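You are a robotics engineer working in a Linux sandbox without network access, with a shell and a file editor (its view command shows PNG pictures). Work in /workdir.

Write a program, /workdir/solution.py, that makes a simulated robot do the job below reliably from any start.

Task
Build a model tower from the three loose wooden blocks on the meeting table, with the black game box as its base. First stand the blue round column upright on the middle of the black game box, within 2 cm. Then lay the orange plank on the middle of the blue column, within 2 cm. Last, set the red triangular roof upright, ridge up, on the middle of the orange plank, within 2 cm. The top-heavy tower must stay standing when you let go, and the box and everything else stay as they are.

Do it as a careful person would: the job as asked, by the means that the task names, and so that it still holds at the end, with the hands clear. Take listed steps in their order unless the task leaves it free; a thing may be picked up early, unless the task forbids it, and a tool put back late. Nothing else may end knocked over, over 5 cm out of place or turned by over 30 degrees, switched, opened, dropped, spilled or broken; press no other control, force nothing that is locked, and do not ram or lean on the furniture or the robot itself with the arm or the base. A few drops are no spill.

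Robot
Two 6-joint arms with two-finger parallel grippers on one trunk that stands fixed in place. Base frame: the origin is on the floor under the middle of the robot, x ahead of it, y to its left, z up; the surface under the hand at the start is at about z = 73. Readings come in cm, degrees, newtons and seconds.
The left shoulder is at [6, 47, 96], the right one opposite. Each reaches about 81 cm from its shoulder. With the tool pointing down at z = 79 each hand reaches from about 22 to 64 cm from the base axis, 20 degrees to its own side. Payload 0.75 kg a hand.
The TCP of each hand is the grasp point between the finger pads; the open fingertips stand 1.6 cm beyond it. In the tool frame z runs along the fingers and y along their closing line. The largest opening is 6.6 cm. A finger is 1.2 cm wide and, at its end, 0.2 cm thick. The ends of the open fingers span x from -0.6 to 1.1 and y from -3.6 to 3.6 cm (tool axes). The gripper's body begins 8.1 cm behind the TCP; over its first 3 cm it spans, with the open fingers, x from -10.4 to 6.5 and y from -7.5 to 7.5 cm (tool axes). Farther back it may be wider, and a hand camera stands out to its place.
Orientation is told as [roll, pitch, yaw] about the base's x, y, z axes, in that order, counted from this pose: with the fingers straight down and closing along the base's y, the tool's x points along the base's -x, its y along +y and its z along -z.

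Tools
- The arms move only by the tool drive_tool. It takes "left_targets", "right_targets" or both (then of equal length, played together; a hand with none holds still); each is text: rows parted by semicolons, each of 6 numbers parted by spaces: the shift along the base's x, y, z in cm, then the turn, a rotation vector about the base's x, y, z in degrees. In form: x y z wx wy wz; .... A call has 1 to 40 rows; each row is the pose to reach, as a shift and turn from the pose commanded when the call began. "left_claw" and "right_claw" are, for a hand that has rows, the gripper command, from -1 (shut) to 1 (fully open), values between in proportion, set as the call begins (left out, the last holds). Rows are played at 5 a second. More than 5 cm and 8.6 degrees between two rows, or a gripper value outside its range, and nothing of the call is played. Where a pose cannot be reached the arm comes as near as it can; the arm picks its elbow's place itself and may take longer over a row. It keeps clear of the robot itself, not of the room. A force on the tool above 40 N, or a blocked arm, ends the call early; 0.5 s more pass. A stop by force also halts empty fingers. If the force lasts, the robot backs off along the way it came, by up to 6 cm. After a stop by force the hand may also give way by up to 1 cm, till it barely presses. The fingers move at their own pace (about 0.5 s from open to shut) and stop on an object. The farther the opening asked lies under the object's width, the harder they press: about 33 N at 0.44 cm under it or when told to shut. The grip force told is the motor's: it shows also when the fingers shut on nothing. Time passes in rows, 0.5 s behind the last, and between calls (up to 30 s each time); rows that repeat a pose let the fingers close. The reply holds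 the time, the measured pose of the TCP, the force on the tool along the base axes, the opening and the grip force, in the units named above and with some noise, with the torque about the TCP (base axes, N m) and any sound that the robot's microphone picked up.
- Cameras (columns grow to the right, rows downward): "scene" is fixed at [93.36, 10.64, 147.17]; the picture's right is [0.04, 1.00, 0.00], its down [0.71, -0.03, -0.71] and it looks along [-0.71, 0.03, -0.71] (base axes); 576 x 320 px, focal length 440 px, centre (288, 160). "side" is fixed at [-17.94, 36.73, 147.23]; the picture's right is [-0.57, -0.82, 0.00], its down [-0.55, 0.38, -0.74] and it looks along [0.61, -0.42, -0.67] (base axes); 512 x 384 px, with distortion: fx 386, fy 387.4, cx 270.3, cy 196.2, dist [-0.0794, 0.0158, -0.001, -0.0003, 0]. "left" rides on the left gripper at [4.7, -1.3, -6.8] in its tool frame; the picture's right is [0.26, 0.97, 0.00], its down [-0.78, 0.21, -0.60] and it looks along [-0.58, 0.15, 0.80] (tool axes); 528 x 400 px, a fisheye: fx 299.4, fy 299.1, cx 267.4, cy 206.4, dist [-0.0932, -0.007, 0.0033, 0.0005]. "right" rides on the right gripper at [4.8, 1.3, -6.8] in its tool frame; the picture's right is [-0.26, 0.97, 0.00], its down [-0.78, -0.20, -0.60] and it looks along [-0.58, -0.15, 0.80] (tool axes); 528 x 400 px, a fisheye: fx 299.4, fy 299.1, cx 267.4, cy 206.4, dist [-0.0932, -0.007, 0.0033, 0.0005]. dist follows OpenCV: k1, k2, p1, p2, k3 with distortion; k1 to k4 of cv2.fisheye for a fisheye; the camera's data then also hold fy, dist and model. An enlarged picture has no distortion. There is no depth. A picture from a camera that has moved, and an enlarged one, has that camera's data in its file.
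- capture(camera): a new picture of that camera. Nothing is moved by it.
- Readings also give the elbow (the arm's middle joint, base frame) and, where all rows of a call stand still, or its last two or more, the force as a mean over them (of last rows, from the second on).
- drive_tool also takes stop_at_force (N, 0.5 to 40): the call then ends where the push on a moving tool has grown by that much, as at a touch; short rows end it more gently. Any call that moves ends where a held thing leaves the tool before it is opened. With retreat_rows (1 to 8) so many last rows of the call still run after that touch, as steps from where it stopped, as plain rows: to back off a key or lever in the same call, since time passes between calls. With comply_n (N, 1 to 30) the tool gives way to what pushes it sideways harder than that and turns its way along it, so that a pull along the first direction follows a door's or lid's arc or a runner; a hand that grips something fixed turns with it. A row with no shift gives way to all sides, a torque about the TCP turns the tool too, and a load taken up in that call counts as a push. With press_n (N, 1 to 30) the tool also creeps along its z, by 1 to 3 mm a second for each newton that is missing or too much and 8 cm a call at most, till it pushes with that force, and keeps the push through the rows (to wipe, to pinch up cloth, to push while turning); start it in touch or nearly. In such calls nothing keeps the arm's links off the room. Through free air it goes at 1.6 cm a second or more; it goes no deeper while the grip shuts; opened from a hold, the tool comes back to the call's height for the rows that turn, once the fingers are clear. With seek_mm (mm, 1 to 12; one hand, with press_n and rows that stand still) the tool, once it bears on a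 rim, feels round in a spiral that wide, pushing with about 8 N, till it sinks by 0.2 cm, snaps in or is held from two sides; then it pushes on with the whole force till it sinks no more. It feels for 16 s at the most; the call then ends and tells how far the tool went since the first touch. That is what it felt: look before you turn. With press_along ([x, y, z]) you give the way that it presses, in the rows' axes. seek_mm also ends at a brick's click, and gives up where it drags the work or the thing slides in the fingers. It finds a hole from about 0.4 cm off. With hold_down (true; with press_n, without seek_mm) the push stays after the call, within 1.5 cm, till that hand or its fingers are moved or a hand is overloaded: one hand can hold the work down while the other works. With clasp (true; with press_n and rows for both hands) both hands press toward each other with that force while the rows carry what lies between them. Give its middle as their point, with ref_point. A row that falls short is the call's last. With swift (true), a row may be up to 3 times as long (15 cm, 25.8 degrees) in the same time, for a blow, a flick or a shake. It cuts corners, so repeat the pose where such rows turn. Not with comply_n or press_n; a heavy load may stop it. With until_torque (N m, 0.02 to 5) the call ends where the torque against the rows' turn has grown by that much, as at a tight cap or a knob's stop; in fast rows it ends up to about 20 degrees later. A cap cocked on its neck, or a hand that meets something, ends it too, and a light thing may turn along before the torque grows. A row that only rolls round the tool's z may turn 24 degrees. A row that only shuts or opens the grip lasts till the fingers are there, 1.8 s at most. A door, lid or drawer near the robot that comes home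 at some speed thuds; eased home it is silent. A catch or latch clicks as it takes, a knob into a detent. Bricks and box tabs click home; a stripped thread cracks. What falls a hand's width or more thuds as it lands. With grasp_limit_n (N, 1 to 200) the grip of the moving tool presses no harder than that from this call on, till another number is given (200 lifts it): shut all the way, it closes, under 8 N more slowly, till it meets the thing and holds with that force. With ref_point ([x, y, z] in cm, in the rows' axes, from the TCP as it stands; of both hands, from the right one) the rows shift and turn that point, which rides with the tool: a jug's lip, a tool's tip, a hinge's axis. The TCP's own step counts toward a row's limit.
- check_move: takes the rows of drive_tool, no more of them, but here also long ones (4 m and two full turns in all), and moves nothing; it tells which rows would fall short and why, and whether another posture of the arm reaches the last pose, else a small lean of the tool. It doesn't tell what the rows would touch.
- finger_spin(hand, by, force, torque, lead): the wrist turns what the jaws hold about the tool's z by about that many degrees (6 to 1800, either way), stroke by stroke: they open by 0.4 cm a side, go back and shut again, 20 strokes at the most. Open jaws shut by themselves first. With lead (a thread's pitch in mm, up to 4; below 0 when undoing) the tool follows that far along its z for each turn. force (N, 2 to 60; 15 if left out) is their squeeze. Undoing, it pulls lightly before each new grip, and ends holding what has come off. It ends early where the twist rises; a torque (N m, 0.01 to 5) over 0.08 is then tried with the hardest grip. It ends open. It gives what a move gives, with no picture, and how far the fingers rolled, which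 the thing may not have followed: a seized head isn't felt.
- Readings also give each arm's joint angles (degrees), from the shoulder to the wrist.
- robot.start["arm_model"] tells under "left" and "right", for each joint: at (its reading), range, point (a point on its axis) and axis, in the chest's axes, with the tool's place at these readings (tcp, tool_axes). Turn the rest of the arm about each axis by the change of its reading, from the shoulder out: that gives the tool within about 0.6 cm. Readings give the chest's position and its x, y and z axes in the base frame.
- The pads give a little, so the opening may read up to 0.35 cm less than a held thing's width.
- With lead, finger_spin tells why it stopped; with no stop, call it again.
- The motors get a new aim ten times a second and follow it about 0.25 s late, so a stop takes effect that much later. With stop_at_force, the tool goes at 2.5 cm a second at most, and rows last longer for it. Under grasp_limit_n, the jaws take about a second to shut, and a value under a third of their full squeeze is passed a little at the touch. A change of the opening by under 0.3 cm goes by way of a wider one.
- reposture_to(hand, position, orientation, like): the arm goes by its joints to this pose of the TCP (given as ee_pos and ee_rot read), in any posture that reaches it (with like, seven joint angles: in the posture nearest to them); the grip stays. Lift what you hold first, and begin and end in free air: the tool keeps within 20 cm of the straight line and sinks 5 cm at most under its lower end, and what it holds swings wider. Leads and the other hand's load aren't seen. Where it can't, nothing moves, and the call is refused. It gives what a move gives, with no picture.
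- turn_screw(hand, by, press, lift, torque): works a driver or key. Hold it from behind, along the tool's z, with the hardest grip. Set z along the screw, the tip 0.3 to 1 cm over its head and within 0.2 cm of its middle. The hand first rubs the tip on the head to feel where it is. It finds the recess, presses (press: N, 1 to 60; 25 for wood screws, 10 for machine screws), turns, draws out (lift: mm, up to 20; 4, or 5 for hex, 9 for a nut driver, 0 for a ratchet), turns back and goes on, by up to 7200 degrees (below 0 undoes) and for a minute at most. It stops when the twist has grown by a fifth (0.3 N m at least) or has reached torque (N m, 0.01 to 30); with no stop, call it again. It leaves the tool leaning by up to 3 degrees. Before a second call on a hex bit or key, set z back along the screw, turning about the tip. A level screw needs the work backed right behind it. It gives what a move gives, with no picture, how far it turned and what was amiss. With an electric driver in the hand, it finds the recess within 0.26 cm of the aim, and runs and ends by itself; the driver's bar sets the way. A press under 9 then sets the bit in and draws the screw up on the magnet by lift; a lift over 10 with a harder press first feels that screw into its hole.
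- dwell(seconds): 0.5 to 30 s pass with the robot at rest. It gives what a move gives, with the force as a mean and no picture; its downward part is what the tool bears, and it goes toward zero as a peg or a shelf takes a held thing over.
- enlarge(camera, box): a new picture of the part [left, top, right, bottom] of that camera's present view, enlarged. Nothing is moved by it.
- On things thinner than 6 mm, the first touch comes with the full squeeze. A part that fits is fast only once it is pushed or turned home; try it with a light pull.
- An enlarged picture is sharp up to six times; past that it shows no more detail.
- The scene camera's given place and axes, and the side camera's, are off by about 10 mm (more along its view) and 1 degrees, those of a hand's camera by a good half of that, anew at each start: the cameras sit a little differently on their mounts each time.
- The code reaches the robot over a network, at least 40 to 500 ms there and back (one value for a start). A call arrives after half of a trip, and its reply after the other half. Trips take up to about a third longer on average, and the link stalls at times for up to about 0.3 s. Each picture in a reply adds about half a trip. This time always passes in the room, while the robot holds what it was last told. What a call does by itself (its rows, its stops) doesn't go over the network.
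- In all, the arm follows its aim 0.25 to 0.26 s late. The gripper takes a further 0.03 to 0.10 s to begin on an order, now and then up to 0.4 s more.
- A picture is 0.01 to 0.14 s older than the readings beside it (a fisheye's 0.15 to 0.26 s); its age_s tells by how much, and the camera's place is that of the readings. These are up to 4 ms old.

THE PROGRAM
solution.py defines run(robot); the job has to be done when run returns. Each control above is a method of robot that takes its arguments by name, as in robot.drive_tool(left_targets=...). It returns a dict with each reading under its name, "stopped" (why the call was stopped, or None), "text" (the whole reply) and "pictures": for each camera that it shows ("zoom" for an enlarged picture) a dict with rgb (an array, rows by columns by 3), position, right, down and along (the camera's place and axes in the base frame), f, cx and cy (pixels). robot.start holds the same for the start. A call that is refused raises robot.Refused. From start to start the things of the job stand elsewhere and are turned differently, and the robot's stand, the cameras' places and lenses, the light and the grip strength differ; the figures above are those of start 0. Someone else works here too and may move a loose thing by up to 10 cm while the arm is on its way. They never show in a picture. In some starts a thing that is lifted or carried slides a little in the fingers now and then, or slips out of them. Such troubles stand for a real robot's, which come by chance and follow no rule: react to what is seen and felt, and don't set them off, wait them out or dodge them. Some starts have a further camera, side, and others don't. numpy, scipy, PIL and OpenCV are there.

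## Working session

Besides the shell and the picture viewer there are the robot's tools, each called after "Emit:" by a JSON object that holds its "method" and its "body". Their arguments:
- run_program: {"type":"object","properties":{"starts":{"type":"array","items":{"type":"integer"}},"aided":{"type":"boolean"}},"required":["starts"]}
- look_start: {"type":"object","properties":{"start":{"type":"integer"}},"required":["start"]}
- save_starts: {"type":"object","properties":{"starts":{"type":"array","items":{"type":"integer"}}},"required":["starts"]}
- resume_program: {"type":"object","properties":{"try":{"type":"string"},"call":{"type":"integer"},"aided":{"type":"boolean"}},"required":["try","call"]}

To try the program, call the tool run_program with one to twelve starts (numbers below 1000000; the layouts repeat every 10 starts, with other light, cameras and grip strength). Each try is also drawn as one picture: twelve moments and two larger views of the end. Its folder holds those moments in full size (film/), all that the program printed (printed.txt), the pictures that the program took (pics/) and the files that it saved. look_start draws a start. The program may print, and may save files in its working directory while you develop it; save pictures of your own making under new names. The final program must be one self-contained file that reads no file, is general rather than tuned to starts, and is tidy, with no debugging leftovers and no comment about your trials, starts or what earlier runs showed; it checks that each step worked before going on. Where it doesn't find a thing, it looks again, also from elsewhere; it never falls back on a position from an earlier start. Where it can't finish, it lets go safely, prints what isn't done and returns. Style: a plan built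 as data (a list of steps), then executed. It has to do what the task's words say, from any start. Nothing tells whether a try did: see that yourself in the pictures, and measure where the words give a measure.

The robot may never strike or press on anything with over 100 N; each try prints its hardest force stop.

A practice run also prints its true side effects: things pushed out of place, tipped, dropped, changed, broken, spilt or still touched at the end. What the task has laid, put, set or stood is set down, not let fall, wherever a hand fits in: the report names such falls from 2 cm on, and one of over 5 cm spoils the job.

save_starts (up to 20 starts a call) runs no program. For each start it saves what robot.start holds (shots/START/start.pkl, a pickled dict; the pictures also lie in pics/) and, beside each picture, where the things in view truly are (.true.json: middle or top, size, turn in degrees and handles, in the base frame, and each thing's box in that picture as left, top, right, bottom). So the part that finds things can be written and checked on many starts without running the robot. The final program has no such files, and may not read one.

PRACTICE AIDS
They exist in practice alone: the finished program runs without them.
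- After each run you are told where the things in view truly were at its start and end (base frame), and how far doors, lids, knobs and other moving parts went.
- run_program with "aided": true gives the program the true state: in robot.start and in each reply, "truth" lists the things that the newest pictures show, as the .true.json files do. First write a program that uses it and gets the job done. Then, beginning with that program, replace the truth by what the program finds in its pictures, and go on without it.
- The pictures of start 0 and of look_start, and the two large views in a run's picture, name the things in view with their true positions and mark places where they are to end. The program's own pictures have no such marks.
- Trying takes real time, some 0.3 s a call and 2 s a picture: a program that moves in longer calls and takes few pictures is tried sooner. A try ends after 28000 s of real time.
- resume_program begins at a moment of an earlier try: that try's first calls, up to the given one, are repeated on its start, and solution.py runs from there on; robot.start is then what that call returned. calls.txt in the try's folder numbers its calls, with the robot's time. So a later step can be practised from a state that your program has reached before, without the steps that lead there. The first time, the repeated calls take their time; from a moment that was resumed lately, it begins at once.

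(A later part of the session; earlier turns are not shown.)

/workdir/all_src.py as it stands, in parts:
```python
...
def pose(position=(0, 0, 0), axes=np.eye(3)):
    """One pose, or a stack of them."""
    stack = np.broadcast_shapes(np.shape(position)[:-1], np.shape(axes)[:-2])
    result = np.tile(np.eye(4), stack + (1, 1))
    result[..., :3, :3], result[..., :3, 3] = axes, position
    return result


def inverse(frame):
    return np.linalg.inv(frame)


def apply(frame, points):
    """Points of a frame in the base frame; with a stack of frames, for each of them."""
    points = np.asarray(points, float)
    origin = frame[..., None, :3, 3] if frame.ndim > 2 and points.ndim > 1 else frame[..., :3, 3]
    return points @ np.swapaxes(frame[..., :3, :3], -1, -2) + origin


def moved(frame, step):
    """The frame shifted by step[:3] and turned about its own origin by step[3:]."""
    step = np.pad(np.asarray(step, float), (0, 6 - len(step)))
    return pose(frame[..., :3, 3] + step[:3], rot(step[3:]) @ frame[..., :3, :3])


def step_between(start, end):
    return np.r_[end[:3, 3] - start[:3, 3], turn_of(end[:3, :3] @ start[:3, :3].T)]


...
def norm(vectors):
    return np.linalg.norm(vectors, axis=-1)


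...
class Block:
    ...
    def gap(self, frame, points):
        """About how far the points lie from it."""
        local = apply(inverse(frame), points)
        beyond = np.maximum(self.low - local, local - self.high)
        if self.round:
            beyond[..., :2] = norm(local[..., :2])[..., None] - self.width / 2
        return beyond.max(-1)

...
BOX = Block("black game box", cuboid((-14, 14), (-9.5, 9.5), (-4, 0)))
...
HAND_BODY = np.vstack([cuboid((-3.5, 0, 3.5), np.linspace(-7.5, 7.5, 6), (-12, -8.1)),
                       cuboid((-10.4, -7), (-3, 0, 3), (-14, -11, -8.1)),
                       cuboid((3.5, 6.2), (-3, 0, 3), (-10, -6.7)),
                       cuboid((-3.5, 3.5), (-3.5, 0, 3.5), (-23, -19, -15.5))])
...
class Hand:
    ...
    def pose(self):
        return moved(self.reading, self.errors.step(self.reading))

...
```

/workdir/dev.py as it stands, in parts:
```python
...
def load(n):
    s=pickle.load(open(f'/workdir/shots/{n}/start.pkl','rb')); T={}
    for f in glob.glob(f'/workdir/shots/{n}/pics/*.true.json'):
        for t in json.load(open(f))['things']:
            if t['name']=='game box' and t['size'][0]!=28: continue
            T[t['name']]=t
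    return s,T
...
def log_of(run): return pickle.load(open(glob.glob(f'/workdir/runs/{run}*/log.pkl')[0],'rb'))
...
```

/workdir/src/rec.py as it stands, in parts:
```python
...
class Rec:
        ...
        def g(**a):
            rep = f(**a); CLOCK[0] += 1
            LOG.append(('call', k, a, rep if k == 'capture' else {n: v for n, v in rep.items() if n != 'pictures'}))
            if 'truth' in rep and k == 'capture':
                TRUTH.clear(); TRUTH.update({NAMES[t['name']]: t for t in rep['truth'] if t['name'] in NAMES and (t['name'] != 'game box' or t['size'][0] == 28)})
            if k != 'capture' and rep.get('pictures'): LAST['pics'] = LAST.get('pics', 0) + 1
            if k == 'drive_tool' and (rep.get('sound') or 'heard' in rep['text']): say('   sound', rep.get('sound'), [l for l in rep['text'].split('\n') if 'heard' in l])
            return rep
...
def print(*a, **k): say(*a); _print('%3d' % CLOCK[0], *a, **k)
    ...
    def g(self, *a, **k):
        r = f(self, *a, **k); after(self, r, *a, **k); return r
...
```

```bash
cd /workdir; cut -c1-200 runs/022_start89/dbg.txt | grep -v "eased\|route" | sed -n 1,120p
```

```text
  0 CASE ((47.5, 14.5), (3, 22), (1.8, 22))
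  0 survey {'me box': ([41.9, -9.6, 77.0], -134, 0), 'd roof': ([30.6, -31.8, 73.0], 46, 0), ' plank': ([47.9, 14.1, 73.0], 46, 0), 'column': ([40.0, 25.2, 73.0], 0, 0)} cpu 25
  0 LEG carry blue column left cost 1.2 along 0 skew 0 [40.  25.2 75.7] yaw 50 lean 38 d 40.9 q [  46.   56. -133.   43.] 
  4    look l lid  roll -1.0 off [-0.  -0.2 -0.1] [-0.8  0.6 -0. ] sd 0.75 
  4      inspect blue column True credit 0.88 shown 1.00 pinch [-3.67 -4.85 10.81] err [ 0.3   0.16 -0.  ] tilt 0.0/0
 14    look l lid  roll -0.8 off [ 0.1 -0.3  0.1] [-0.6  0.6  0. ] sd 0.68 
 14      inspect blue column True credit 0.86 shown 1.00 pinch [ 0.12 -0.    5.63] err [ 0.23  0.21 -0.  ] tilt 0.0/0
 20    look l lid  roll -0.5 off [ 0.1 -0.3  0. ] [-0.5  0.7  0.2] sd 0.62 
 20      inspect blue column True credit 0.71 shown 1.00 pinch [ 0.08 -0.13  2.54] err [ 0.21  0.23 -0.  ] tilt 0.0/0
 21    shut 3.43
 23    look l lid  roll -0.4 off [ 0.1 -0.3 -0. ] [-0.5  0.9  0.3] sd 0.55 load [0.6, 0.61] max 0.62 of 76 w 3.43 mid [0.31 0.02 1.14] err [0.21 0.2  0.01] tilt 0.6/0
 23   place [41.8 -9.6 79.5] yaw -45 lean 38 d 54.8 q [ 20.  30. -31.  26.]
 27    look l lid 167/174 167/174 167/174. roll -1.7 off [ 0.5 -0.6  0.4] [-0.2 -0.5  0.1] sd 0.17 load [0.71, 0.71] max 0.79 of 76 w 3.43 mid [0.29 0.03 1.18] err [ 0.   -0.09  0.03] tilt 0.5/0
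 34    look l lid 203/209 203/209 202/209. roll -1.7 off [ 0.5 -0.6  0.4] [-0.3 -0.4  0.1] sd 0.07 load [0.85, 0.85] max 0.85 of 2 w 3.43 mid [0.3  0.03 1.16] err [-0.02 -0.12  0.01] tilt 0.1/0
 38    look l lid 185/189 185/189 185/188. roll -1.7 off [ 0.5 -0.6  0.4] [-0.3 -0.4  0.1] sd 0.06 load [0.87, 0.85] max 0.87 of 2 w 3.43 mid [0.31 0.03 1.15] err [ 0.01 -0.12  0.04] tilt 0.3/1
 41    touch_down True gap 0.53 moved [ 0.01  0.06 -0.52 -0.01 -0.12  0.04]
 45    look l lid 308/310 308/310 308/310. roll -1.8 off [ 0.5 -0.6  0.3] [-0.3 -0.5  0.1] sd 0.12 
 45      inspect blue column True credit 0.95 shown 1.00 pinch [6.79 0.93 8.05] err [ 0.08 -0.16 -0.  ] tilt 0.0/0
 45   PUT [0.1, inf, inf]
 45 LEG carry orange plank left cost 6.3 along 3 skew -22 [46.  11.8 74.2] yaw -156 lean -30 d 49.8 q [39. 51. 78. 30.] 
 48    look l lid 78/82 78/82 78/82. roll -1.4 off [ 0.  -0.5  0.1] [-0.3  0.8  0. ] sd 0.25 
 48      inspect orange plank True credit 0.86 shown 1.00 pinch [-6.    1.19 11.28] err [ 0.05  0.05 -0.  ] tilt 0.0/0
 61    look l lid  roll -1.3 off [ 0.1 -0.5  0.2] [-0.1  0.7  0.1] sd 0.50 
 61      inspect orange plank True credit 0.98 shown 1.00 pinch [-2.98 -0.15  4.02] err [ 0.05  0.03 -0.  ] tilt 0.0/0
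 69    look l lid  roll -1.3 off [ 0.1 -0.5  0.1] [-0.1  0.6  0.1] sd 0.52 
 69      inspect orange plank True credit 0.88 shown 1.00 pinch [-2.77 -0.75  2.08] err [ 0.14 -0.03 -0.  ] tilt 0.0/0
 70 Trouble: the left arm was stopped: stopped in row 1 (left hand): the force on the tool passed its limit at 40 N (the readings are from after the stop); the commanded pose is now the measured one.
 77 survey {'me box': ([41.9, -9.6, 77.0], -134, 0), 'd roof': ([30.6, -31.8, 73.0], 46, 0), ' plank': ([48.0, 14.3, 73.0], 46, 0), 'column': ([42.0, -9.7, 77.0], 126, 0)} cpu 35
 77 LEG carry orange plank left cost 6.2 along 3 skew -22 [46.1 12.  74.2] yaw -156 lean -30 d 49.8 q [39. 50. 78. 30.] 
 80    look l lid 63/72 63/72 64/72. roll -1.4 off [ 0.1 -0.4  0.1] [-0.2  0.8  0.1] sd 0.25 
 80      inspect orange plank True credit 0.87 shown 1.00 pinch [-5.44  0.57 11.45] err [ 0.07  0.09 -0.  ] tilt 0.0/0
 90    look l lid  roll -1.3 off [ 0.1 -0.4  0.2] [-0.1  0.7  0.1] sd 0.48 
 90      inspect orange plank True credit 0.94 shown 1.00 pinch [-2.85 -0.25  4.07] err [-0.    0.04 -0.  ] tilt 0.0/0
 98    look l lid  roll -1.2 off [ 0.1 -0.4  0.2] [-0.   0.6  0.1] sd 0.51 
 98      inspect orange plank True credit 0.84 shown 1.00 pinch [-2.67 -0.75  1.98] err [ 0.02 -0.03 -0.  ] tilt 0.0/0
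100 Trouble: the left arm was stopped: stopped in row 2 (left hand): the force on the tool passed its limit at 40 N (the readings are from after the stop); the commanded pose is now the measured one.
107 survey {'me box': ([41.9, -9.6, 77.0], -134, 0), 'd roof': ([30.6, -31.8, 73.0], 46, 0), ' plank': ([48.0, 14.4, 73.0], 46, 0), 'column': ([42.0, -9.7, 77.0], 126, 0)} cpu 40
107 LEG carry orange plank left cost 6.1 along 3 skew -22 [46.1 12.1 74.2] yaw -156 lean -30 d 49.7 q [39. 50. 78. 31.] 
110    look l lid 61/70 61/70 61/70. roll -1.4 off [ 0.1 -0.3  0.1] [-0.2  0.7  0.1] sd 0.25 
110      inspect orange plank True credit 0.88 shown 1.00 pinch [-5.54  0.62 11.47] err [ 0.06  0.15 -0.  ] tilt 0.0/0
121    look l lid  roll -1.2 off [ 0.1 -0.3  0.2] [-0.   0.7  0.1] sd 0.48 
121      inspect orange plank True credit 0.98 shown 1.00 pinch [-2.85 -0.16  3.96] err [-0.02  0.06 -0.  ] tilt 0.0/0
129    look l lid  roll -1.2 off [ 0.1 -0.3  0.1] [0.  0.6 0.1] sd 0.51 
129      inspect orange plank True credit 0.88 shown 1.00 pinch [-2.67 -0.69  1.91] err [ 0.02 -0.03 -0.  ] tilt 0.0/0
131 Trouble: the left arm was stopped: stopped in row 1 (left hand): the force on the tool passed its limit at 40 N (the readings are from after the stop); the commanded pose is now the measured one.
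138 survey {'me box': ([41.9, -9.6, 77.0], -134, 0), 'd roof': ([30.6, -31.8, 73.0], 46, 0), ' plank': ([48.0, 14.5, 73.0], 46, 0), 'column': ([42.0, -9.7, 77.0], 126, 0)} cpu 44
138 LEG carry orange plank left cost 6.2 along 3 skew -22 [46.1 12.2 74.2] yaw -156 lean -30 d 49.7 q [39. 50. 78. 31.] 
141    look l lid 57/69 57/69 57/67. roll -1.3 off [ 0.1 -0.2  0.1] [-0.1  0.6  0.1] sd 0.25 
141      inspect orange plank True credit 1.00 shown 1.00 pinch [-5.38  0.42 11.32] err [-0.01  0.06 -0.  ] tilt 0.0/0
154    look l lid  roll -1.2 off [ 0.1 -0.2  0.2] [0.  0.6 0.1] sd 0.49 
154      inspect orange plank True credit 0.98 shown 1.00 pinch [-2.7  -0.14  3.94] err [-0.08 -0.09 -0.  ] tilt 0.0/0
162    look l lid  roll -1.2 off [ 0.1 -0.2  0.2] [0.1 0.6 0.2] sd 0.51 
162      inspect orange plank True credit 0.89 shown 1.00 pinch [-2.84 -0.74  1.91] err [-0.05 -0.16 -0.  ] tilt 0.0/0
165 Trouble: the left arm was stopped: stopped in row 1 (left hand): the force on the tool passed its limit at 44 N (the readings are from after the stop); the commanded pose is now the measured one.
172 survey {'me box': ([41.9, -9.6, 77.0], -134, 0), 'd roof': ([30.6, -31.8, 73.0], 46, 0), ' plank': ([48.0, 14.5, 73.0], 46, 0), 'column': ([42.0, -9.7, 77.0], 126, 0)} cpu 47
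172 LEG carry orange plank left cost 6.1 along 3 skew -22 [46.1 12.2 74.2] yaw -156 lean -30 d 49.6 q [39. 50. 78. 31.] 
175    look l lid 56/67 56/67 56/66. roll -1.4 off [0.1 0.1 0.1] [0.1 0.6 0.2] sd 0.26 
175      inspect orange plank True credit 0.98 shown 1.00 pinch [-5.36  0.57 11.47] err [-0.02  0.21 -0.  ] tilt 0.0/0
185    look l lid  roll -1.3 off [ 0.1 -0.1  0.2] [0.1 0.6 0.2] sd 0.47 
185      inspect orange plank True credit 0.97 shown 1.00 pinch [-2.75 -0.09  4.02] err [-0.08  0.02 -0.  ] tilt 0.0/0
193    look l lid  roll -1.2 off [ 0.1 -0.   0.1] [0.2 0.6 0.2] sd 0.50 
193      inspect orange plank True credit 0.91 shown 1.00 pinch [-2.75 -0.61  1.7 ] err [-0.08 -0.28 -0.  ] tilt 0.0/0
199    look l lid  roll -1.2 off [ 0.1 -0.1  0.1] [0.1 0.6 0.2] sd 0.50 
199      inspect orange plank True credit 0.96 shown 1.00 pinch [-2.88 -0.46  1.74] err [-0.17 -0.28 -0.  ] tilt 0.0/0
201 Trouble: the left arm was stopped: stopped in row 1 (left hand): the force on the tool passed its limit at 40 N (the readings are from after the stop); the commanded pose is now the measured one.
208 survey {'me box': ([41.9, -9.6, 77.0], -134, 0), 'd roof': ([30.6, -31.8, 73.0], 46, 0), ' plank': ([48.0, 14.7, 73.0], 46, 0), 'column': ([42.0, -9.7, 77.0], 126, 0)} cpu 51
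208 LEG carry orange plank left cost 6.5 along 3 skew -22 [46.1 12.4 74.2] yaw -156 lean -38 d 49.2 q [49. 52. 68. 30.] 
211    look l lid 50/52 50/52 51/52. roll -1.4 off [0.2 0.3 0.1] [0.4 0.5 0.5] sd 0.27 
211      inspect orange plank True credit 0.82 shown 1.00 pinch [-6.07  1.   11.13] err [-0.09  0.13 -0.  ] tilt 0.0/0
222    look l lid  roll -1.3 off [0.1 0.2 0.1] [0.3 0.5 0.4] sd 0.48 
222      inspect orange plank True credit 0.96 shown 1.00 pinch [-2.84 -0.1   4.1 ] err [-0.12 -0.07 -0.  ] tilt 0.0/0
230    look l lid  roll -1.2 off [0.1 0.2 0.1] [0.4 0.5 0.4] sd 0.50 
230      inspect orange plank True credit 0.88 shown 1.00 pinch [-2.78 -0.83  2.15] err [ 0.31 -0.51 -0.  ] tilt 0.0/0
232 Trouble: the left arm was stopped: stopped in row 2 (left hand): the force on the tool passed its limit at 40 N (the readings are from after the stop); the commanded pose is now the measured one.
239 survey {'me box': ([41.9, -9.6, 77.0], -134, 0), 'd roof': ([30.6, -31.8, 73.0], 46, 0), ' plank': ([48.1, 14.9, 73.0], 46, 0), 'column': ([42.0, -9.7, 77.0], 126, 0)} cpu 55
239 LEG carry orange plank left cost 6.4 along 3 skew -22 [46.1 12.6 74.2] yaw -156 lean -37 d 49.1 q [49. 52. 68. 30.] 
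242    look l lid 49/50 49/50 49/50. roll -1.5 off [0.  0.6 0.1] [0.6 0.6 0.6] sd 0.27 
242      inspect orange plank True credit 0.82 shown 1.00 pinch [-6.05  0.78 11.07] err [ 0.27 -0.04 -0.  ] tilt 0.0/0
252    look l lid  roll -1.4 off [0.1 0.4 0.1] [0.4 0.6 0.5] sd 0.47 
252      inspect orange plank True credit 0.97 shown 1.00 pinch [-2.91 -0.01  4.2 ] err [ 0.24 -0.26 -0.  ] tilt 0.0/0
261    look l lid  roll -1.3 off [0.1 0.4 0.1] [0.5 0.5 0.5] sd 0.50 
261      inspect orange plank True credit 0.92 shown 1.00 pinch [-2.68 -0.74  2.02] err [ 0.26 -0.43 -0.  ] tilt 0.0/0
264 Trouble: the left arm was stopped: stopped in row 1 (left hand): the force on the tool passed its limit at 42 N (the readings are from after the stop); the commanded pose is now the measured one.
271 survey {'me box': ([41.9, -9.6, 77.0], -134, 0), 'd roof': ([30.6, -31.8, 73.0], 46, 0), ' plank': ([48.0, 15.1, 73.0], 47, 0), 'column': ([42.0, -9.7, 77.0], 126, 0)} cpu 59
271 LEG carry orange plank left cost 5.9 along 3 skew -22 [46.1 12.8 74.2] yaw -155 lean -30 d 49.3 q [39. 50. 77. 31.] 
274    look l lid 50/51 51/51 51/52. roll -1.6 off [0.  0.7 0.1] [0.6 0.5 0.5] sd 0.31 
274      inspect orange plank True credit 1.00 shown 1.00 pinch [-5.31  0.57 11.47] err [ 0.24  0.01 -0.  ] tilt 0.0/0
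284    look l lid  roll -1.4 off [0.  0.5 0.2] [0.6 0.5 0.4] sd 0.49 
284      inspect orange plank True credit 0.97 shown 1.00 pinch [-2.57 -0.08  4.1 ] err [ 0.15 -0.32 -0.  ] tilt 0.0/0
292    look l lid  roll -1.3 off [0.1 0.4 0.1] [0.6 0.5 0.4] sd 0.51 
292      inspect orange plank True credit 0.91 shown 1.00 pinch [-2.99 -0.29  1.03] err [ 0.55 -0.9  -0.  ] tilt 0.0/0
293    shut 3.93
295    look l lid  roll -1.4 off [0.  0.4 0.1] [0.4 0.7 0.4] sd 0.49 load [0.37, 0.78] max 1.00 of 8 w 3.93 mid [ 3.44 -0.22  3.36] err [ 0.71 -1.17 -0.44] tilt 3.6/0
295   place [41.  -6.  83.4] yaw 101 lean -30 d 53.5 q [ -15.   40. -144.   34.]
295   vantage [7.72 7.58 0.  ]
300    look l lid 187/189 187/189 187/192. roll -2.3 off [0.2 1.2 0.5] [ 0.4 -0.3  0.2] sd 0.23 load [0.94, 1.0] max 1.00 of 2 w 3.93 mid [ 3.62 -0.35  3.1 ] err [ 0.02 -0.52 -0.04] tilt 4.0/1
300      inspect blue column True credit 0.78 shown 1.00 pinch [  5.71 -12.45  10.96] err [-0.21 -0.13 -0.  ] tilt 0.0/0
303    look l lid 174/176 174/176 174/176. roll -2.4 off [0.3 1.  0.4] [ 0.1 -0.6  0.3] sd 0.23 load [1.0, 1.0] max 1.00 of 2 w 3.93 mid [ 3.63 -0.35  3.09] err [-0.25 -0.37 -0.13] tilt 2.0/2
313    look l lid 193/199 193/199 193/199. roll -2.6 off [0.4 1.  0.4] [-0.  -0.6  0.3] sd 0.15 load [0.97, 0.95] max 0.97 of 2 w 3.93 mid [ 3.63 -0.34  3.09] err [-0.11 -0.31 -0.17] tilt 0.0/4
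318    look l lid 192/200 192/200 195/200. roll -2.6 off [0.4 1.  0.4] [-0.2 -0.5  0.3] sd 0.12 load [0.98, 0.94] max 0.98 of 2 w 3.93 mid [ 3.63 -0.34  3.08] err [-0.1  -0.2  -0.16] tilt 0.5/4
321    touch_down True gap 0.42 moved [ 0.07 -0.19 -0.29 -0.37 -0.23 -0.07]
325    look l lid 285/289 285/289 287/291. roll -2.6 off [0.3 1.  0.5] [-0.1 -0.4  0.2] sd 0.22 
325      inspect orange plank True credit 0.74 shown 1.00 pinch [-6.35 -0.71  9.21] err [-0.17 -0.28 -0.  ] tilt 0.0/0
325   PUT [0.1, 0.28, inf]
325 LEG carry red roof right cost 3.4 along 2 skew -22 [ 31.8 -30.5  73.9] yaw 24 lean -0 d 31.0 q [-0. 29.  9. 57.] 
329    look r lid  roll 2.7 off [ 0.4 -0.1  0.2] [ 1.8  2.3 -0. ] sd 0.60 
329      inspect red roof True credit 0.87 shown 1.00 pinch [ 0.29 -0.25 11.63] err [-1.37 -0.92  0.05] tilt 0.0/0
339    look r lid  roll 2.7 off [ 0.4 -0.3  0.2] [ 1.2  2.2 -0. ] sd 0.61 
339      inspect red roof True credit 0.79 shown 1.00 pinch [ 1.72 -0.26  3.71] err [-1.47 -0.82  0.05] tilt 0.0/0
344    look r lid  roll 2.7 off [ 0.4 -0.3  0.1] [ 1.1  2.3 -0. ] sd 0.57 
344      inspect red roof True credit 0.87 shown 1.00 pinch [ 1.69 -0.05  0.81] err [-1.54 -0.77  0.05] tilt 0.0/0
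345    shut 3.89
347    look r lid  roll 2.7 off [ 0.5 -0.3  0. ] [ 0.8  2.7 -0. ] sd 0.53 load [0.89, 0.91] max 0.91 of 2 w 3.89 mid [1.82 0.09 0.74] err [-1.53 -0.72  0.05] tilt 1.5/0
347   place [41.9 -8.4 84.8] yaw 105 lean -1 d 53.7 q [ -2.  73. -57.  38.]
347   vantage [-8.67 -2.4   0.  ]
350    look r lid 121/126 121/126 119/126. roll 2.5 off [0.5 0.4 0.2] [ 1.1  2.8 -0. ] sd 0.33 load [0.97, 0.96] max 0.97 of 2 w 3.89 mid [1.83 0.08 0.75] err [-0.34 -0.17 -0.09] tilt 2.0/1
350      inspect orange plank True credit 0.87 shown 0.98 pinch [-2.12 -8.48  9.32] err [-0.16 -0.18 -0.  ] tilt 0.0/0
353    look r lid 149/152 149/152 149/151. roll 2.1 off [0.5 0.6 0.2] [ 2.   3.1 -0.1] sd 0.30 load [1.0, 0.98] max 1.00 of 2 w 3.89 mid [1.84 0.07 0.73] err [-0.15 -0.39 -0.03] tilt 2.4/2
360    look r lid 172/175 172/175 172/177. roll 2.5 off [0.6 0.7 0.1] [ 1.8  3.1 -0. ] sd 0.18 load [0.98, 0.97] max 0.98 of 2 w 3.89 mid [1.84 0.07 0.74] err [-0.14 -0.24  0.01] tilt 0.0/2
363    look r lid 177/181 177/181 177/180. roll 2.7 off [0.6 0.7 0.1] [1.8 3.2 0. ] sd 0.14 load [0.96, 0.98] max 0.98 of 2 w 3.89 mid [1.85 0.06 0.67] err [-0.09 -0.24  0.05] tilt 1.3/2
```

View /workdir/runs/022_start89/film.png

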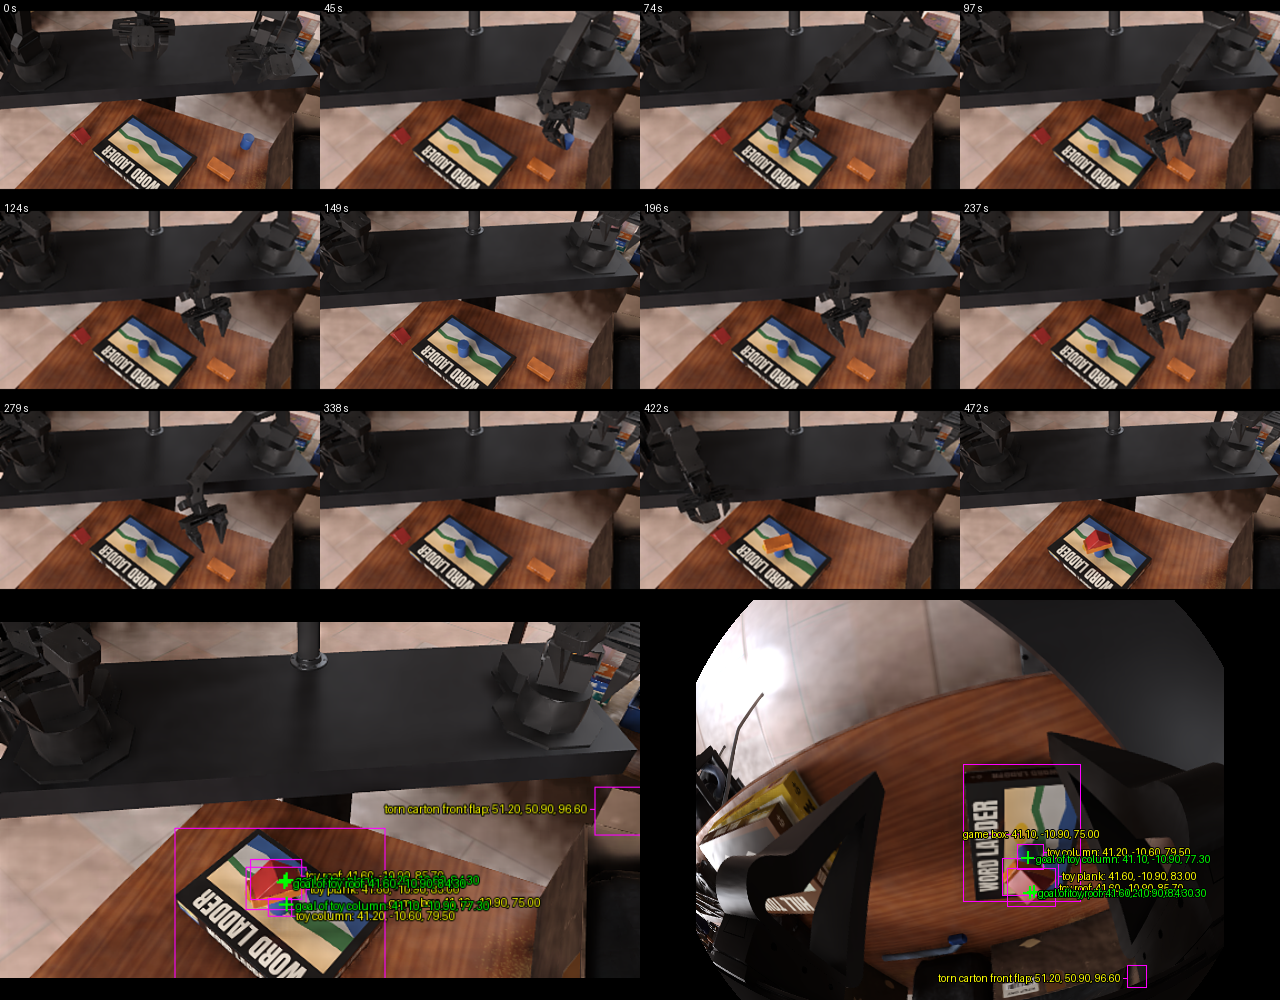

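```bash
cd /workdir; cat > t_tmp.py <<'EOF'
from dev import *
L=log_of('022_start89'); n=0
for e in L:
    if e[0]=='call':
        n+=1
        if e[1]=='drive_tool' and (62<=n<=70 or e[3]['stopped']): r=e[3]; print(n,r['left_ee_pos'],r['left_ee_rot'],r['left_ft_force'],r['left_wrist_torque'],bool(r['stopped']))
        if e[1]=='capture' and 'truth' in e[3]:
            b=[t for t in e[3]['truth'] if t['name']=='game box' and t['size'][0]==28]
    if e[0]=='look' and n in (69,98,129,162,193,230,261,292):
        st=e[1]; t=st['after']; B=st['poses']['black game box']; c=apply(inverse(t),apply(B,BOX.corners)); c=c[np.argsort(norm(c-[0,0,-5]))[:2]]
        body=apply(t,HAND_BODY); g=BOX.gap(B,body); print('  look',n,'corner in tool',c[0],'model gap',g.min().round(2),HAND_BODY[np.argmin(g)], 'mount',st['mount'][:3,3], b and (b[0]['centre'],b[0]['yaw']))
EOF
OMP_NUM_THREADS=1 python t_tmp.py; cat src/p3_fingers.py
```

```text
62 [45.15, 12.02, 76.98] [-0.4, 30.7, -157.7] [-6.3, 8.6, 5.3] [0.27, 0.01, 0.15] False
63 [45.23, 11.96, 76.2] [0.1, 30.8, -157.5] [-5.5, 7.7, 8.6] [-0.07, 0.1, 0.16] False
64 [45.74, 11.96, 75.88] [0.8, 31.3, -156.4] [-9.6, 13.8, 17.5] [-0.94, 0.07, -0.03] False
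65 [45.78, 11.92, 75.77] [1.3, 31.2, -155.7] [-8.3, 13.3, 22.6] [-1.08, -0.08, -0.05] False
66 [45.8, 11.9, 75.74] [1.4, 31.1, -155.6] [-1.9, 9.6, 29.3] [-1.18, 0.03, 0.18] False
67 [45.81, 11.9, 75.73] [1.4, 31.1, -155.6] [-1.8, 15.0, 35.5] [-1.97, 0.19, 0.19] False
  look 69 corner in tool [-1.9   3.53 -2.31] model gap 3.21 [-7.   3.  -8.1] mount [ 4.92 -1.26 -6.9 ] ([41.3, -9.3, 75.0], -135.0)
70 [45.79, 11.85, 75.78] [1.5, 31.1, -155.7] [0.9, -2.7, -1.5] [0.1, 0.04, 0.03] True
  look 98 corner in tool [-1.94  3.68 -2.46] model gap 3.28 [-7.   3.  -8.1] mount [ 4.87 -1.37 -6.91] ([41.3, -9.4, 75.0], -135.0)
100 [45.77, 11.94, 75.67] [1.2, 31.1, -155.4] [1.1, -3.3, -0.5] [0.06, -0.02, 0.0] True
  look 129 corner in tool [-1.92  3.8  -2.54] model gap 3.39 [-7.   3.  -8.1] mount [ 4.87 -1.33 -6.91] ([41.3, -9.5, 75.0], -135.0)
131 [45.68, 11.95, 75.6] [1.1, 30.9, -155.5] [1.5, -2.5, -0.2] [0.09, 0.0, 0.0] True
  look 162 corner in tool [-1.86  3.75 -2.49] model gap 3.35 [-7.   3.  -8.1] mount [ 4.87 -1.33 -6.91] ([41.2, -9.8, 75.0], -135.0)
165 [45.72, 11.78, 75.56] [1.3, 31.1, -155.7] [1.8, -2.1, -0.9] [0.09, -0.01, -0.02] True
  look 193 corner in tool [-1.81  4.09 -2.69] model gap 3.68 [-7.   3.  -8.1] mount [ 4.87 -1.33 -6.91] ([41.2, -10.1, 75.0], -135.0)
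201 [45.46, 11.91, 75.44] [0.5, 30.9, -156.1] [2.3, -3.8, -1.0] [0.05, 0.01, 0.02] True
  look 230 corner in tool [-1.73  4.   -2.73] model gap 3.15 [-3.5  4.5 -8.1] mount [ 4.87 -1.33 -6.91] ([41.1, -10.4, 75.0], -136.0)
232 [45.71, 11.69, 75.7] [2.0, 38.3, -155.1] [-0.2, -0.8, -0.5] [-0.04, 0.04, 0.0] True
  look 261 corner in tool [-1.75  4.25 -2.9 ] model gap 3.02 [-3.5  4.5 -8.1] mount [ 4.87 -1.33 -6.91] ([41.1, -10.5, 75.0], -136.0)
264 [45.73, 11.78, 75.59] [2.0, 38.1, -154.6] [1.1, -2.3, 1.0] [-0.06, 0.05, 0.06] True
  look 292 corner in tool [-1.31  4.65 -3.19] model gap 3.15 [-3.5  4.5 -8.1] mount [ 4.87 -1.33 -6.91] ([41.1, -10.9, 75.0], -137.0)
# ---------------------------------------------------------------- the fingers

class Fingers:
    """The outline of both fingers as the hand's camera sees it, in the tool frame."""

    # x, y beyond the pad, z: down the edge that is far from the camera, over the tip, and up again
    OUTLINE = np.array([[-1.76, 0.46, -3.0], [-0.14, 0.03, 1.63], [0.87, 0.03, 1.63], [0.87, 0.2, 1.63],
                        [1.79, 2.22, -3.0]])
    KNUCKLE = np.array([[2.9, 2.6, -4.6], [2.6, 3.0, -6.0], [-1.0, 3.0, -7.5], [-3.0, 0.8, -6.5]])

    def __init__(self, opening):
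        self.opening = opening

    def _placed(self, corners, side):
        return (corners + [0, self.opening / 2, 0]) * [1, side, 1]

    def edges(self, view, frame, reach):
        lines = []
        for side in (-1, 1):
            outline = self._placed(self.OUTLINE, side)[::side]
            lines += [along_line(start, end, 0.12, trim=0.05) for start, end in zip(outline, outline[1:])]
        points, tangents = (np.vstack(part) for part in zip(*lines))
        scan = Scan(view, apply(frame, points), tangents @ frame[:3, :3].T, reach)
        inner, outer = scan.behind(scan.colours), scan.ahead(scan.colours)
        grey = np.clip((0.3 - norm(tint(inner))) / 0.15, 0, 1) * np.clip((170 - inner.mean(-1)) / 60, 0, 1)
        unlike = np.clip(np.maximum(norm(tint(outer)) / 0.25, outer.mean(-1) / 60 - 1.5), 0.2, 1)
        return scan.best(norm(scan.slope), grey * unlike)

    def cover(self, view):
        """Marks the fingers in a view of their own hand."""
        mask = np.zeros(view.fingers.shape, np.uint8)
        for side in (-1, 1):
            corners = self._placed(np.vstack([self.OUTLINE, self.KNUCKLE]), side)
            line = np.vstack([along_line(start, end, 0.2)[0]
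                              for start, end in zip(corners, np.roll(corners, -1, axis=0))])
            cv2.fillPoly(mask, [np.int32(view.pixels(apply(view.carrier, line)))], 1)
        view.fingers, view.opening = cv2.dilate(mask, np.ones((5, 5))) > 0, self.opening


def fit_mount(picture, told_mount, opening):
    """Where a hand's camera truly sits, judged by the fingers in its picture, and how sure that is."""
    view = View(picture, told_mount, doubt_of((0.6, 0.6, 0.6, 0.4, 0.4, 0.4)))
    fits = [fit(view, Fingers(opening), np.eye(4), FIRM, narrowing(30, 6), moved(told_mount, shift))
            for shift in np.vstack([np.zeros(3), 0.45 * np.eye(3), -0.45 * np.eye(3)])]
    best = max(fits, key=lambda result: result.support)
    return best.view.carrier, best.support
```

```bash
cd /workdir; ls runs/*/log.pkl | wc -l; cat > t_lead.py <<'EOF'
from dev import *
import os
def rd(r,s): return pose(r[f'{s}_ee_pos'],Rotation.from_euler('xyz',r[f'{s}_ee_rot'],degrees=True).as_matrix())
out=[]
for f in sorted(glob.glob('runs/0[12]*/log.pkl')):
    run=f.split('/')[1]
    if run[:3] in ('016','018','019','020'): continue
    L=pickle.load(open(f,'rb')); st=L[0][1]; cmd={s:rd(st,s) for s in ('left','right')}; n=0
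    for e in L:
        if e[0]!='call': continue
        n+=1
        if e[1]!='drive_tool': continue
        a,r=e[2],e[3]; s='left' if 'left_targets' in a else 'right'; rows=np.array([[float(x) for x in row.split()] for row in a[f'{s}_targets'].split(';')])
        cmd[s]=moved(cmd[s],rows[-1]); l=step_between(rd(r,s),cmd[s])
        note=[x for x in r['text'].split('\n') if 'commanded pose' in x or 'short' in x]
        if r['stopped'] or note: cmd[s]=rd(r,s); print(run,n,'reset',str(r['stopped'])[:40],note[0][:150] if note else '')
        out.append((run,n,len(rows),norm(rows[-1][:3]),*l[:3],r[f'{s}_ft_force'][2],r[f'{s}_ee_pos'][2]))
pickle.dump(out,open('/tmp/leads.pkl','wb'))
A=np.array([o[2:] for o in out if o[0][:3] not in('021','022')]); small=A[:,0]<=3
for name,m in (('small',small),('long',~small)):
    print(name,m.sum(),'xy',np.percentile(norm(A[m,2:4]),[50,90,99,99.9,100]),'z',np.percentile(A[m,4],[0,.1,1,10,50,90,99,99.9,100]))
for o in out:
    if o[2]<=3 and (norm(np.array(o[4:6]))>1.5 or o[6]<-1.0 or o[6]>3.2): print(o[0],o[1],np.array(o[2:]))
EOF
OMP_NUM_THREADS=1 python t_lead.py | cut -c1-220 | head -120
```

```text
59
010_start42 196 reset stopped in row 12 (right hand): the held stopped in row 12 (right hand): the held thing left the tool; the commanded pose is now the measured one
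010_start42 232 reset stopped in row 15 (right hand): the held stopped in row 15 (right hand): the held thing left the tool; the commanded pose is now the measured one
010_start42 268 reset stopped in row 13 (right hand): the held stopped in row 13 (right hand): the held thing left the tool; the commanded pose is now the measured one
010_start47 62 reset stopped in row 1 (left hand): the force  stopped in row 1 (left hand): the force on the tool passed its limit at 40 N (the readings are from after the stop); the commanded pose is now the mea
013_start63 67 reset stopped in row 13 (left hand): the held  stopped in row 13 (left hand): the held thing left the tool; the commanded pose is now the measured one
014_start12 154 reset stopped in row 10 (left hand): the held  stopped in row 10 (left hand): the held thing left the tool; the commanded pose is now the measured one
014_start69 149 reset stopped in row 18 (right hand): the held stopped in row 18 (right hand): the held thing left the tool; the commanded pose is now the measured one
021_start82 87 reset stopped in row 1 (left hand): the force  stopped in row 1 (left hand): the force on the tool passed its limit at 40 N (the readings are from after the stop); the commanded pose is now the mea
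022_start89 70 reset stopped in row 1 (left hand): the force  stopped in row 1 (left hand): the force on the tool passed its limit at 40 N (the readings are from after the stop); the commanded pose is now the mea
022_start89 100 reset stopped in row 2 (left hand): the force  stopped in row 2 (left hand): the force on the tool passed its limit at 40 N (the readings are from after the stop); the commanded pose is now the mea
022_start89 131 reset stopped in row 1 (left hand): the force  stopped in row 1 (left hand): the force on the tool passed its limit at 40 N (the readings are from after the stop); the commanded pose is now the mea
022_start89 165 reset stopped in row 1 (left hand): the force  stopped in row 1 (left hand): the force on the tool passed its limit at 44 N (the readings are from after the stop); the commanded pose is now the mea
022_start89 201 reset stopped in row 1 (left hand): the force  stopped in row 1 (left hand): the force on the tool passed its limit at 40 N (the readings are from after the stop); the commanded pose is now the mea
022_start89 232 reset stopped in row 2 (left hand): the force  stopped in row 2 (left hand): the force on the tool passed its limit at 40 N (the readings are from after the stop); the commanded pose is now the mea
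022_start89 264 reset stopped in row 1 (left hand): the force  stopped in row 1 (left hand): the force on the tool passed its limit at 42 N (the readings are from after the stop); the commanded pose is now the mea
small 2727 xy [0.33 0.61 0.78 0.98 1.  ] z [-3.52 -2.47 -1.19 -0.75 -0.14  0.56  5.51  7.7   9.41]
long 799 xy [ 0.36  0.72  1.33 17.5  21.76] z [-1.48 -1.45 -0.98 -0.63  0.09  2.56  7.68 10.69 10.83]
010_start40 108 [ 1.    0.99  0.01  0.01 -1.04  5.   85.25]
010_start40 109 [ 2.    1.49  0.05 -0.02 -1.05  4.1  83.88]
010_start40 110 [ 1.    0.95 -0.05  0.05 -1.24  5.3  83.14]
010_start40 111 [ 2.    1.15 -0.15  0.1  -1.19  4.9  81.96]
010_start40 112 [ 1.    0.91 -0.24  0.18 -1.23  5.2  81.11]
010_start40 113 [ 1.    0.99 -0.26  0.16 -1.21  4.9  80.13]
010_start40 114 [ 1.    0.94 -0.18  0.19 -1.28  5.6  79.28]
010_start40 115 [ 2.    1.01  0.02  0.11 -1.2   6.   78.2 ]
010_start40 116 [ 1.    0.23  0.12  0.1  -1.07  4.5  78.14]
010_start44 64 [ 1.    0.2   0.13 -0.14 -1.12  8.2  76.51]
010_start49 97 [ 1.    1.    0.05 -0.   -1.    5.6  85.37]
011_start56 28 [ 1.    0.37  0.09 -0.03 -1.09 12.1  76.38]
011_start56 31 [ 3.    5.99  0.66 -0.48  4.58 -8.   77.55]
011_start56 70 [ 1.    0.53  0.55 -0.42  3.63 -0.5  76.39]
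011_start56 72 [ 1.    0.4   0.5  -0.25  3.21 -0.4  76.41]
011_start56 75 [ 1.    1.1   0.49 -0.27  3.55 -1.8  76.37]
011_start56 77 [ 3.    5.98  0.82 -0.57  7.56 -7.9  78.34]
011_start56 95 [ 1.    0.98  0.71 -0.24  5.19  3.   84.57]
011_start56 96 [ 2.    1.06  0.49 -0.16  5.25  1.4  83.83]
011_start56 97 [ 1.    0.74  0.57 -0.13  5.27  2.   83.22]
011_start56 98 [ 1.    0.99  0.56 -0.09  5.25  0.8  82.61]
011_start56 99 [ 1.    0.95  0.57 -0.11  5.25  1.8  81.94]
011_start56 100 [ 1.    0.96  0.46 -0.09  5.3   2.1  81.24]
011_start56 101 [ 1.    0.83  0.56 -0.16  5.36  3.7  80.57]
011_start56 102 [ 1.    0.99  0.7  -0.15  5.39  3.5  79.96]
011_start56 105 [ 1.    0.81  0.65 -0.15  5.36  4.8  79.18]
011_start56 106 [ 1.    0.75  0.63 -0.16  5.34  3.6  78.47]
011_start56 107 [ 1.    0.8   0.57 -0.26  5.37  5.2  77.65]
011_start56 108 [ 1.    0.76  0.27 -0.22  5.24  2.7  77.02]
011_start56 109 [ 1.    0.33  0.3  -0.32  5.37  3.8  76.77]
011_start56 110 [ 1.    0.17  0.37 -0.36  5.6   2.5  76.68]
011_start56 111 [ 1.    0.24  0.44 -0.38  5.86  1.1  76.65]
011_start56 115 [ 1.    0.4   0.42 -0.24  5.37  3.3  76.74]
011_start56 116 [ 1.    0.4   0.39 -0.23  5.11  4.5  76.6 ]
011_start56 117 [ 1.    0.4   0.31 -0.18  4.92  6.3  76.39]
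011_start56 118 [ 1.    0.39  0.22 -0.13  4.53  8.7  76.39]
011_start56 119 [ 1.    0.39  0.12 -0.09  4.17 11.9  76.36]
011_start56 120 [ 1.    0.36  0.03 -0.05  3.81 14.1  76.36]
011_start56 121 [ 1.    0.91  0.02 -0.05  4.72  6.6  76.36]
011_start56 123 [ 3.    5.98  0.81 -0.56  9.41 -8.5  77.65]
011_start58 35 [  3.     5.99   0.83   0.1    7.49 -10.7   77.49]
011_start58 47 [ 1.    0.9   0.56  0.37  4.99  0.7  85.23]
011_start58 48 [ 1.    0.97  0.61  0.44  5.09  1.9  84.57]
011_start58 49 [ 1.    0.9   0.57  0.34  5.    1.6  84.18]
011_start58 50 [ 1.    0.9   0.69  0.33  5.04  2.2  83.48]
011_start58 51 [ 1.    0.95  0.55  0.33  5.08  1.6  82.9 ]
011_start58 52 [ 1.    0.78  0.51  0.42  5.06  1.5  82.38]
011_start58 53 [ 1.    0.92  0.56  0.33  5.12  2.8  81.73]
011_start58 54 [ 1.    0.86  0.54  0.37  5.07  3.2  81.26]
011_start58 55 [ 1.    0.93  0.5   0.38  5.07  2.2  80.64]
011_start58 58 [ 1.    0.99  0.24  0.18  4.84  4.1  79.88]
011_start58 59 [ 2.    1.27  0.23 -0.03  4.58  4.2  78.93]
011_start58 60 [ 2.    1.28  0.25 -0.08  4.54  4.8  77.72]
011_start58 64 [ 1.    0.4   0.34 -0.    4.74  5.6  77.12]
011_start58 65 [ 1.    0.4   0.28 -0.01  4.37  7.7  77.09]
011_start58 66 [ 1.    0.4   0.23 -0.02  4.   11.8  77.06]
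011_start58 67 [ 1.    0.4   0.11 -0.06  3.62 14.3  77.04]
011_start58 68 [ 1.    0.92  0.1  -0.07  4.51  4.7  77.07]
011_start58 70 [ 3.    5.99  0.73  0.2   8.06 -7.7  79.51]
011_start58 82 [ 1.    0.88  0.62  0.24  6.16  3.6  84.67]
011_start58 83 [ 2.    1.02  0.64  0.19  6.08  3.2  84.19]
011_start58 84 [ 1.    0.94  0.68  0.08  6.11  2.3  83.5 ]
011_start58 85 [ 1.    0.88  0.7   0.08  6.08  3.6  82.98]
011_start58 86 [ 1.    0.91  0.62  0.13  6.08  3.7  82.36]
011_start58 87 [ 1.    0.82  0.66  0.12  6.07  4.5  81.79]
011_start58 88 [ 1.    0.91  0.68  0.09  6.1   3.9  81.17]
011_start58 89 [ 1.    0.87  0.74  0.09  6.12  4.4  80.59]
011_start58 92 [ 1.    0.99  0.38  0.04  5.77  4.7  79.95]
011_start58 93 [ 2.    1.36  0.31  0.    5.87  5.5  78.53]
011_start58 94 [ 1.    0.9   0.15 -0.06  5.55  4.8  77.96]
011_start58 95 [ 1.    0.36  0.12 -0.06  5.62  3.8  77.57]
011_start58 99 [ 1.    0.4   0.26  0.06  5.74  5.3  77.05]
011_start58 100 [ 1.    0.37  0.16  0.04  5.36  7.   77.06]
011_start58 101 [ 1.    0.38  0.07  0.03  5.02 12.6  77.02]
011_start58 102 [ 1.    0.34 -0.02 -0.    4.71 15.4  76.99]
011_start58 103 [ 1.    0.83 -0.04 -0.02  5.53  6.2  77.  ]
011_start58 105 [ 3.    6.    0.99  0.18  8.42 -8.6  80.11]
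012_start53 40 [ 1.    0.86  0.41 -0.33  3.26  1.9  82.29]
012_start53 65 [ 1.    0.94  0.06 -0.27  5.3   4.4  88.21]
012_start53 66 [ 2.    1.24 -0.1  -0.16  5.05  6.8  87.22]
012_start53 67 [ 2.    1.17  0.02 -0.11  5.21  5.8  85.9 ]
012_start53 68 [ 1.    0.8  -0.02  0.    5.07  5.9  85.27]
012_start53 69 [ 2.    1.06 -0.    0.03  5.09  6.1  84.2 ]
012_start53 70 [ 1.    0.91  0.31 -0.19  5.56  0.7  82.83]
012_start53 71 [ 1.    0.7   0.36 -0.26  5.48  2.2  82.46]
012_start53 72 [ 2.    1.03  0.44 -0.37  5.56  2.1  81.37]
012_start53 73 [ 1.    0.17  0.34 -0.3   5.57  2.3  81.45]
012_start53 76 [ 1.    0.76  0.   -0.15  5.11  5.2  81.16]
012_start53 77 [ 2.    1.26 -0.09 -0.16  5.18  5.2  79.89]
012_start53 78 [ 1.    0.7  -0.04 -0.16  5.06  5.4  79.33]
012_start53 79 [ 1.    0.87  0.01 -0.26  5.22  5.8  78.31]
012_start53 80 [ 1.    0.19  0.18 -0.24  5.52  2.9  78.16]
012_start53 83 [ 1.    0.35  0.33 -0.3   5.63  2.3  78.34]
012_start53 84 [ 1.    0.18  0.41 -0.43  5.68  3.2  78.39]
012_start53 85 [ 1.    0.16  0.41 -0.34  5.6   4.1  78.51]
013_start45 106 [ 2.    1.    0.01  0.08 -1.2   6.1  85.54]
013_start45 107 [ 2.    1.44  0.01  0.03 -1.21  6.   84.24]
013_start45 108 [ 2.    1.01  0.01  0.01 -1.15  5.5  83.19]
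013_start45 109 [ 1.    0.93  0.04 -0.03 -1.22  6.3  82.35]
013_start45 110 [ 2.    1.06  0.05  0.02 -1.22  5.3  81.3 ]
013_start45 111 [ 1.    0.98  0.05  0.04 -1.15  5.6  80.26]
013_start45 112 [ 1.    0.92  0.01  0.07 -1.21  5.1  79.42]
013_start45 113 [ 2.    1.05  0.01  0.13 -1.19  4.6  78.36]
```

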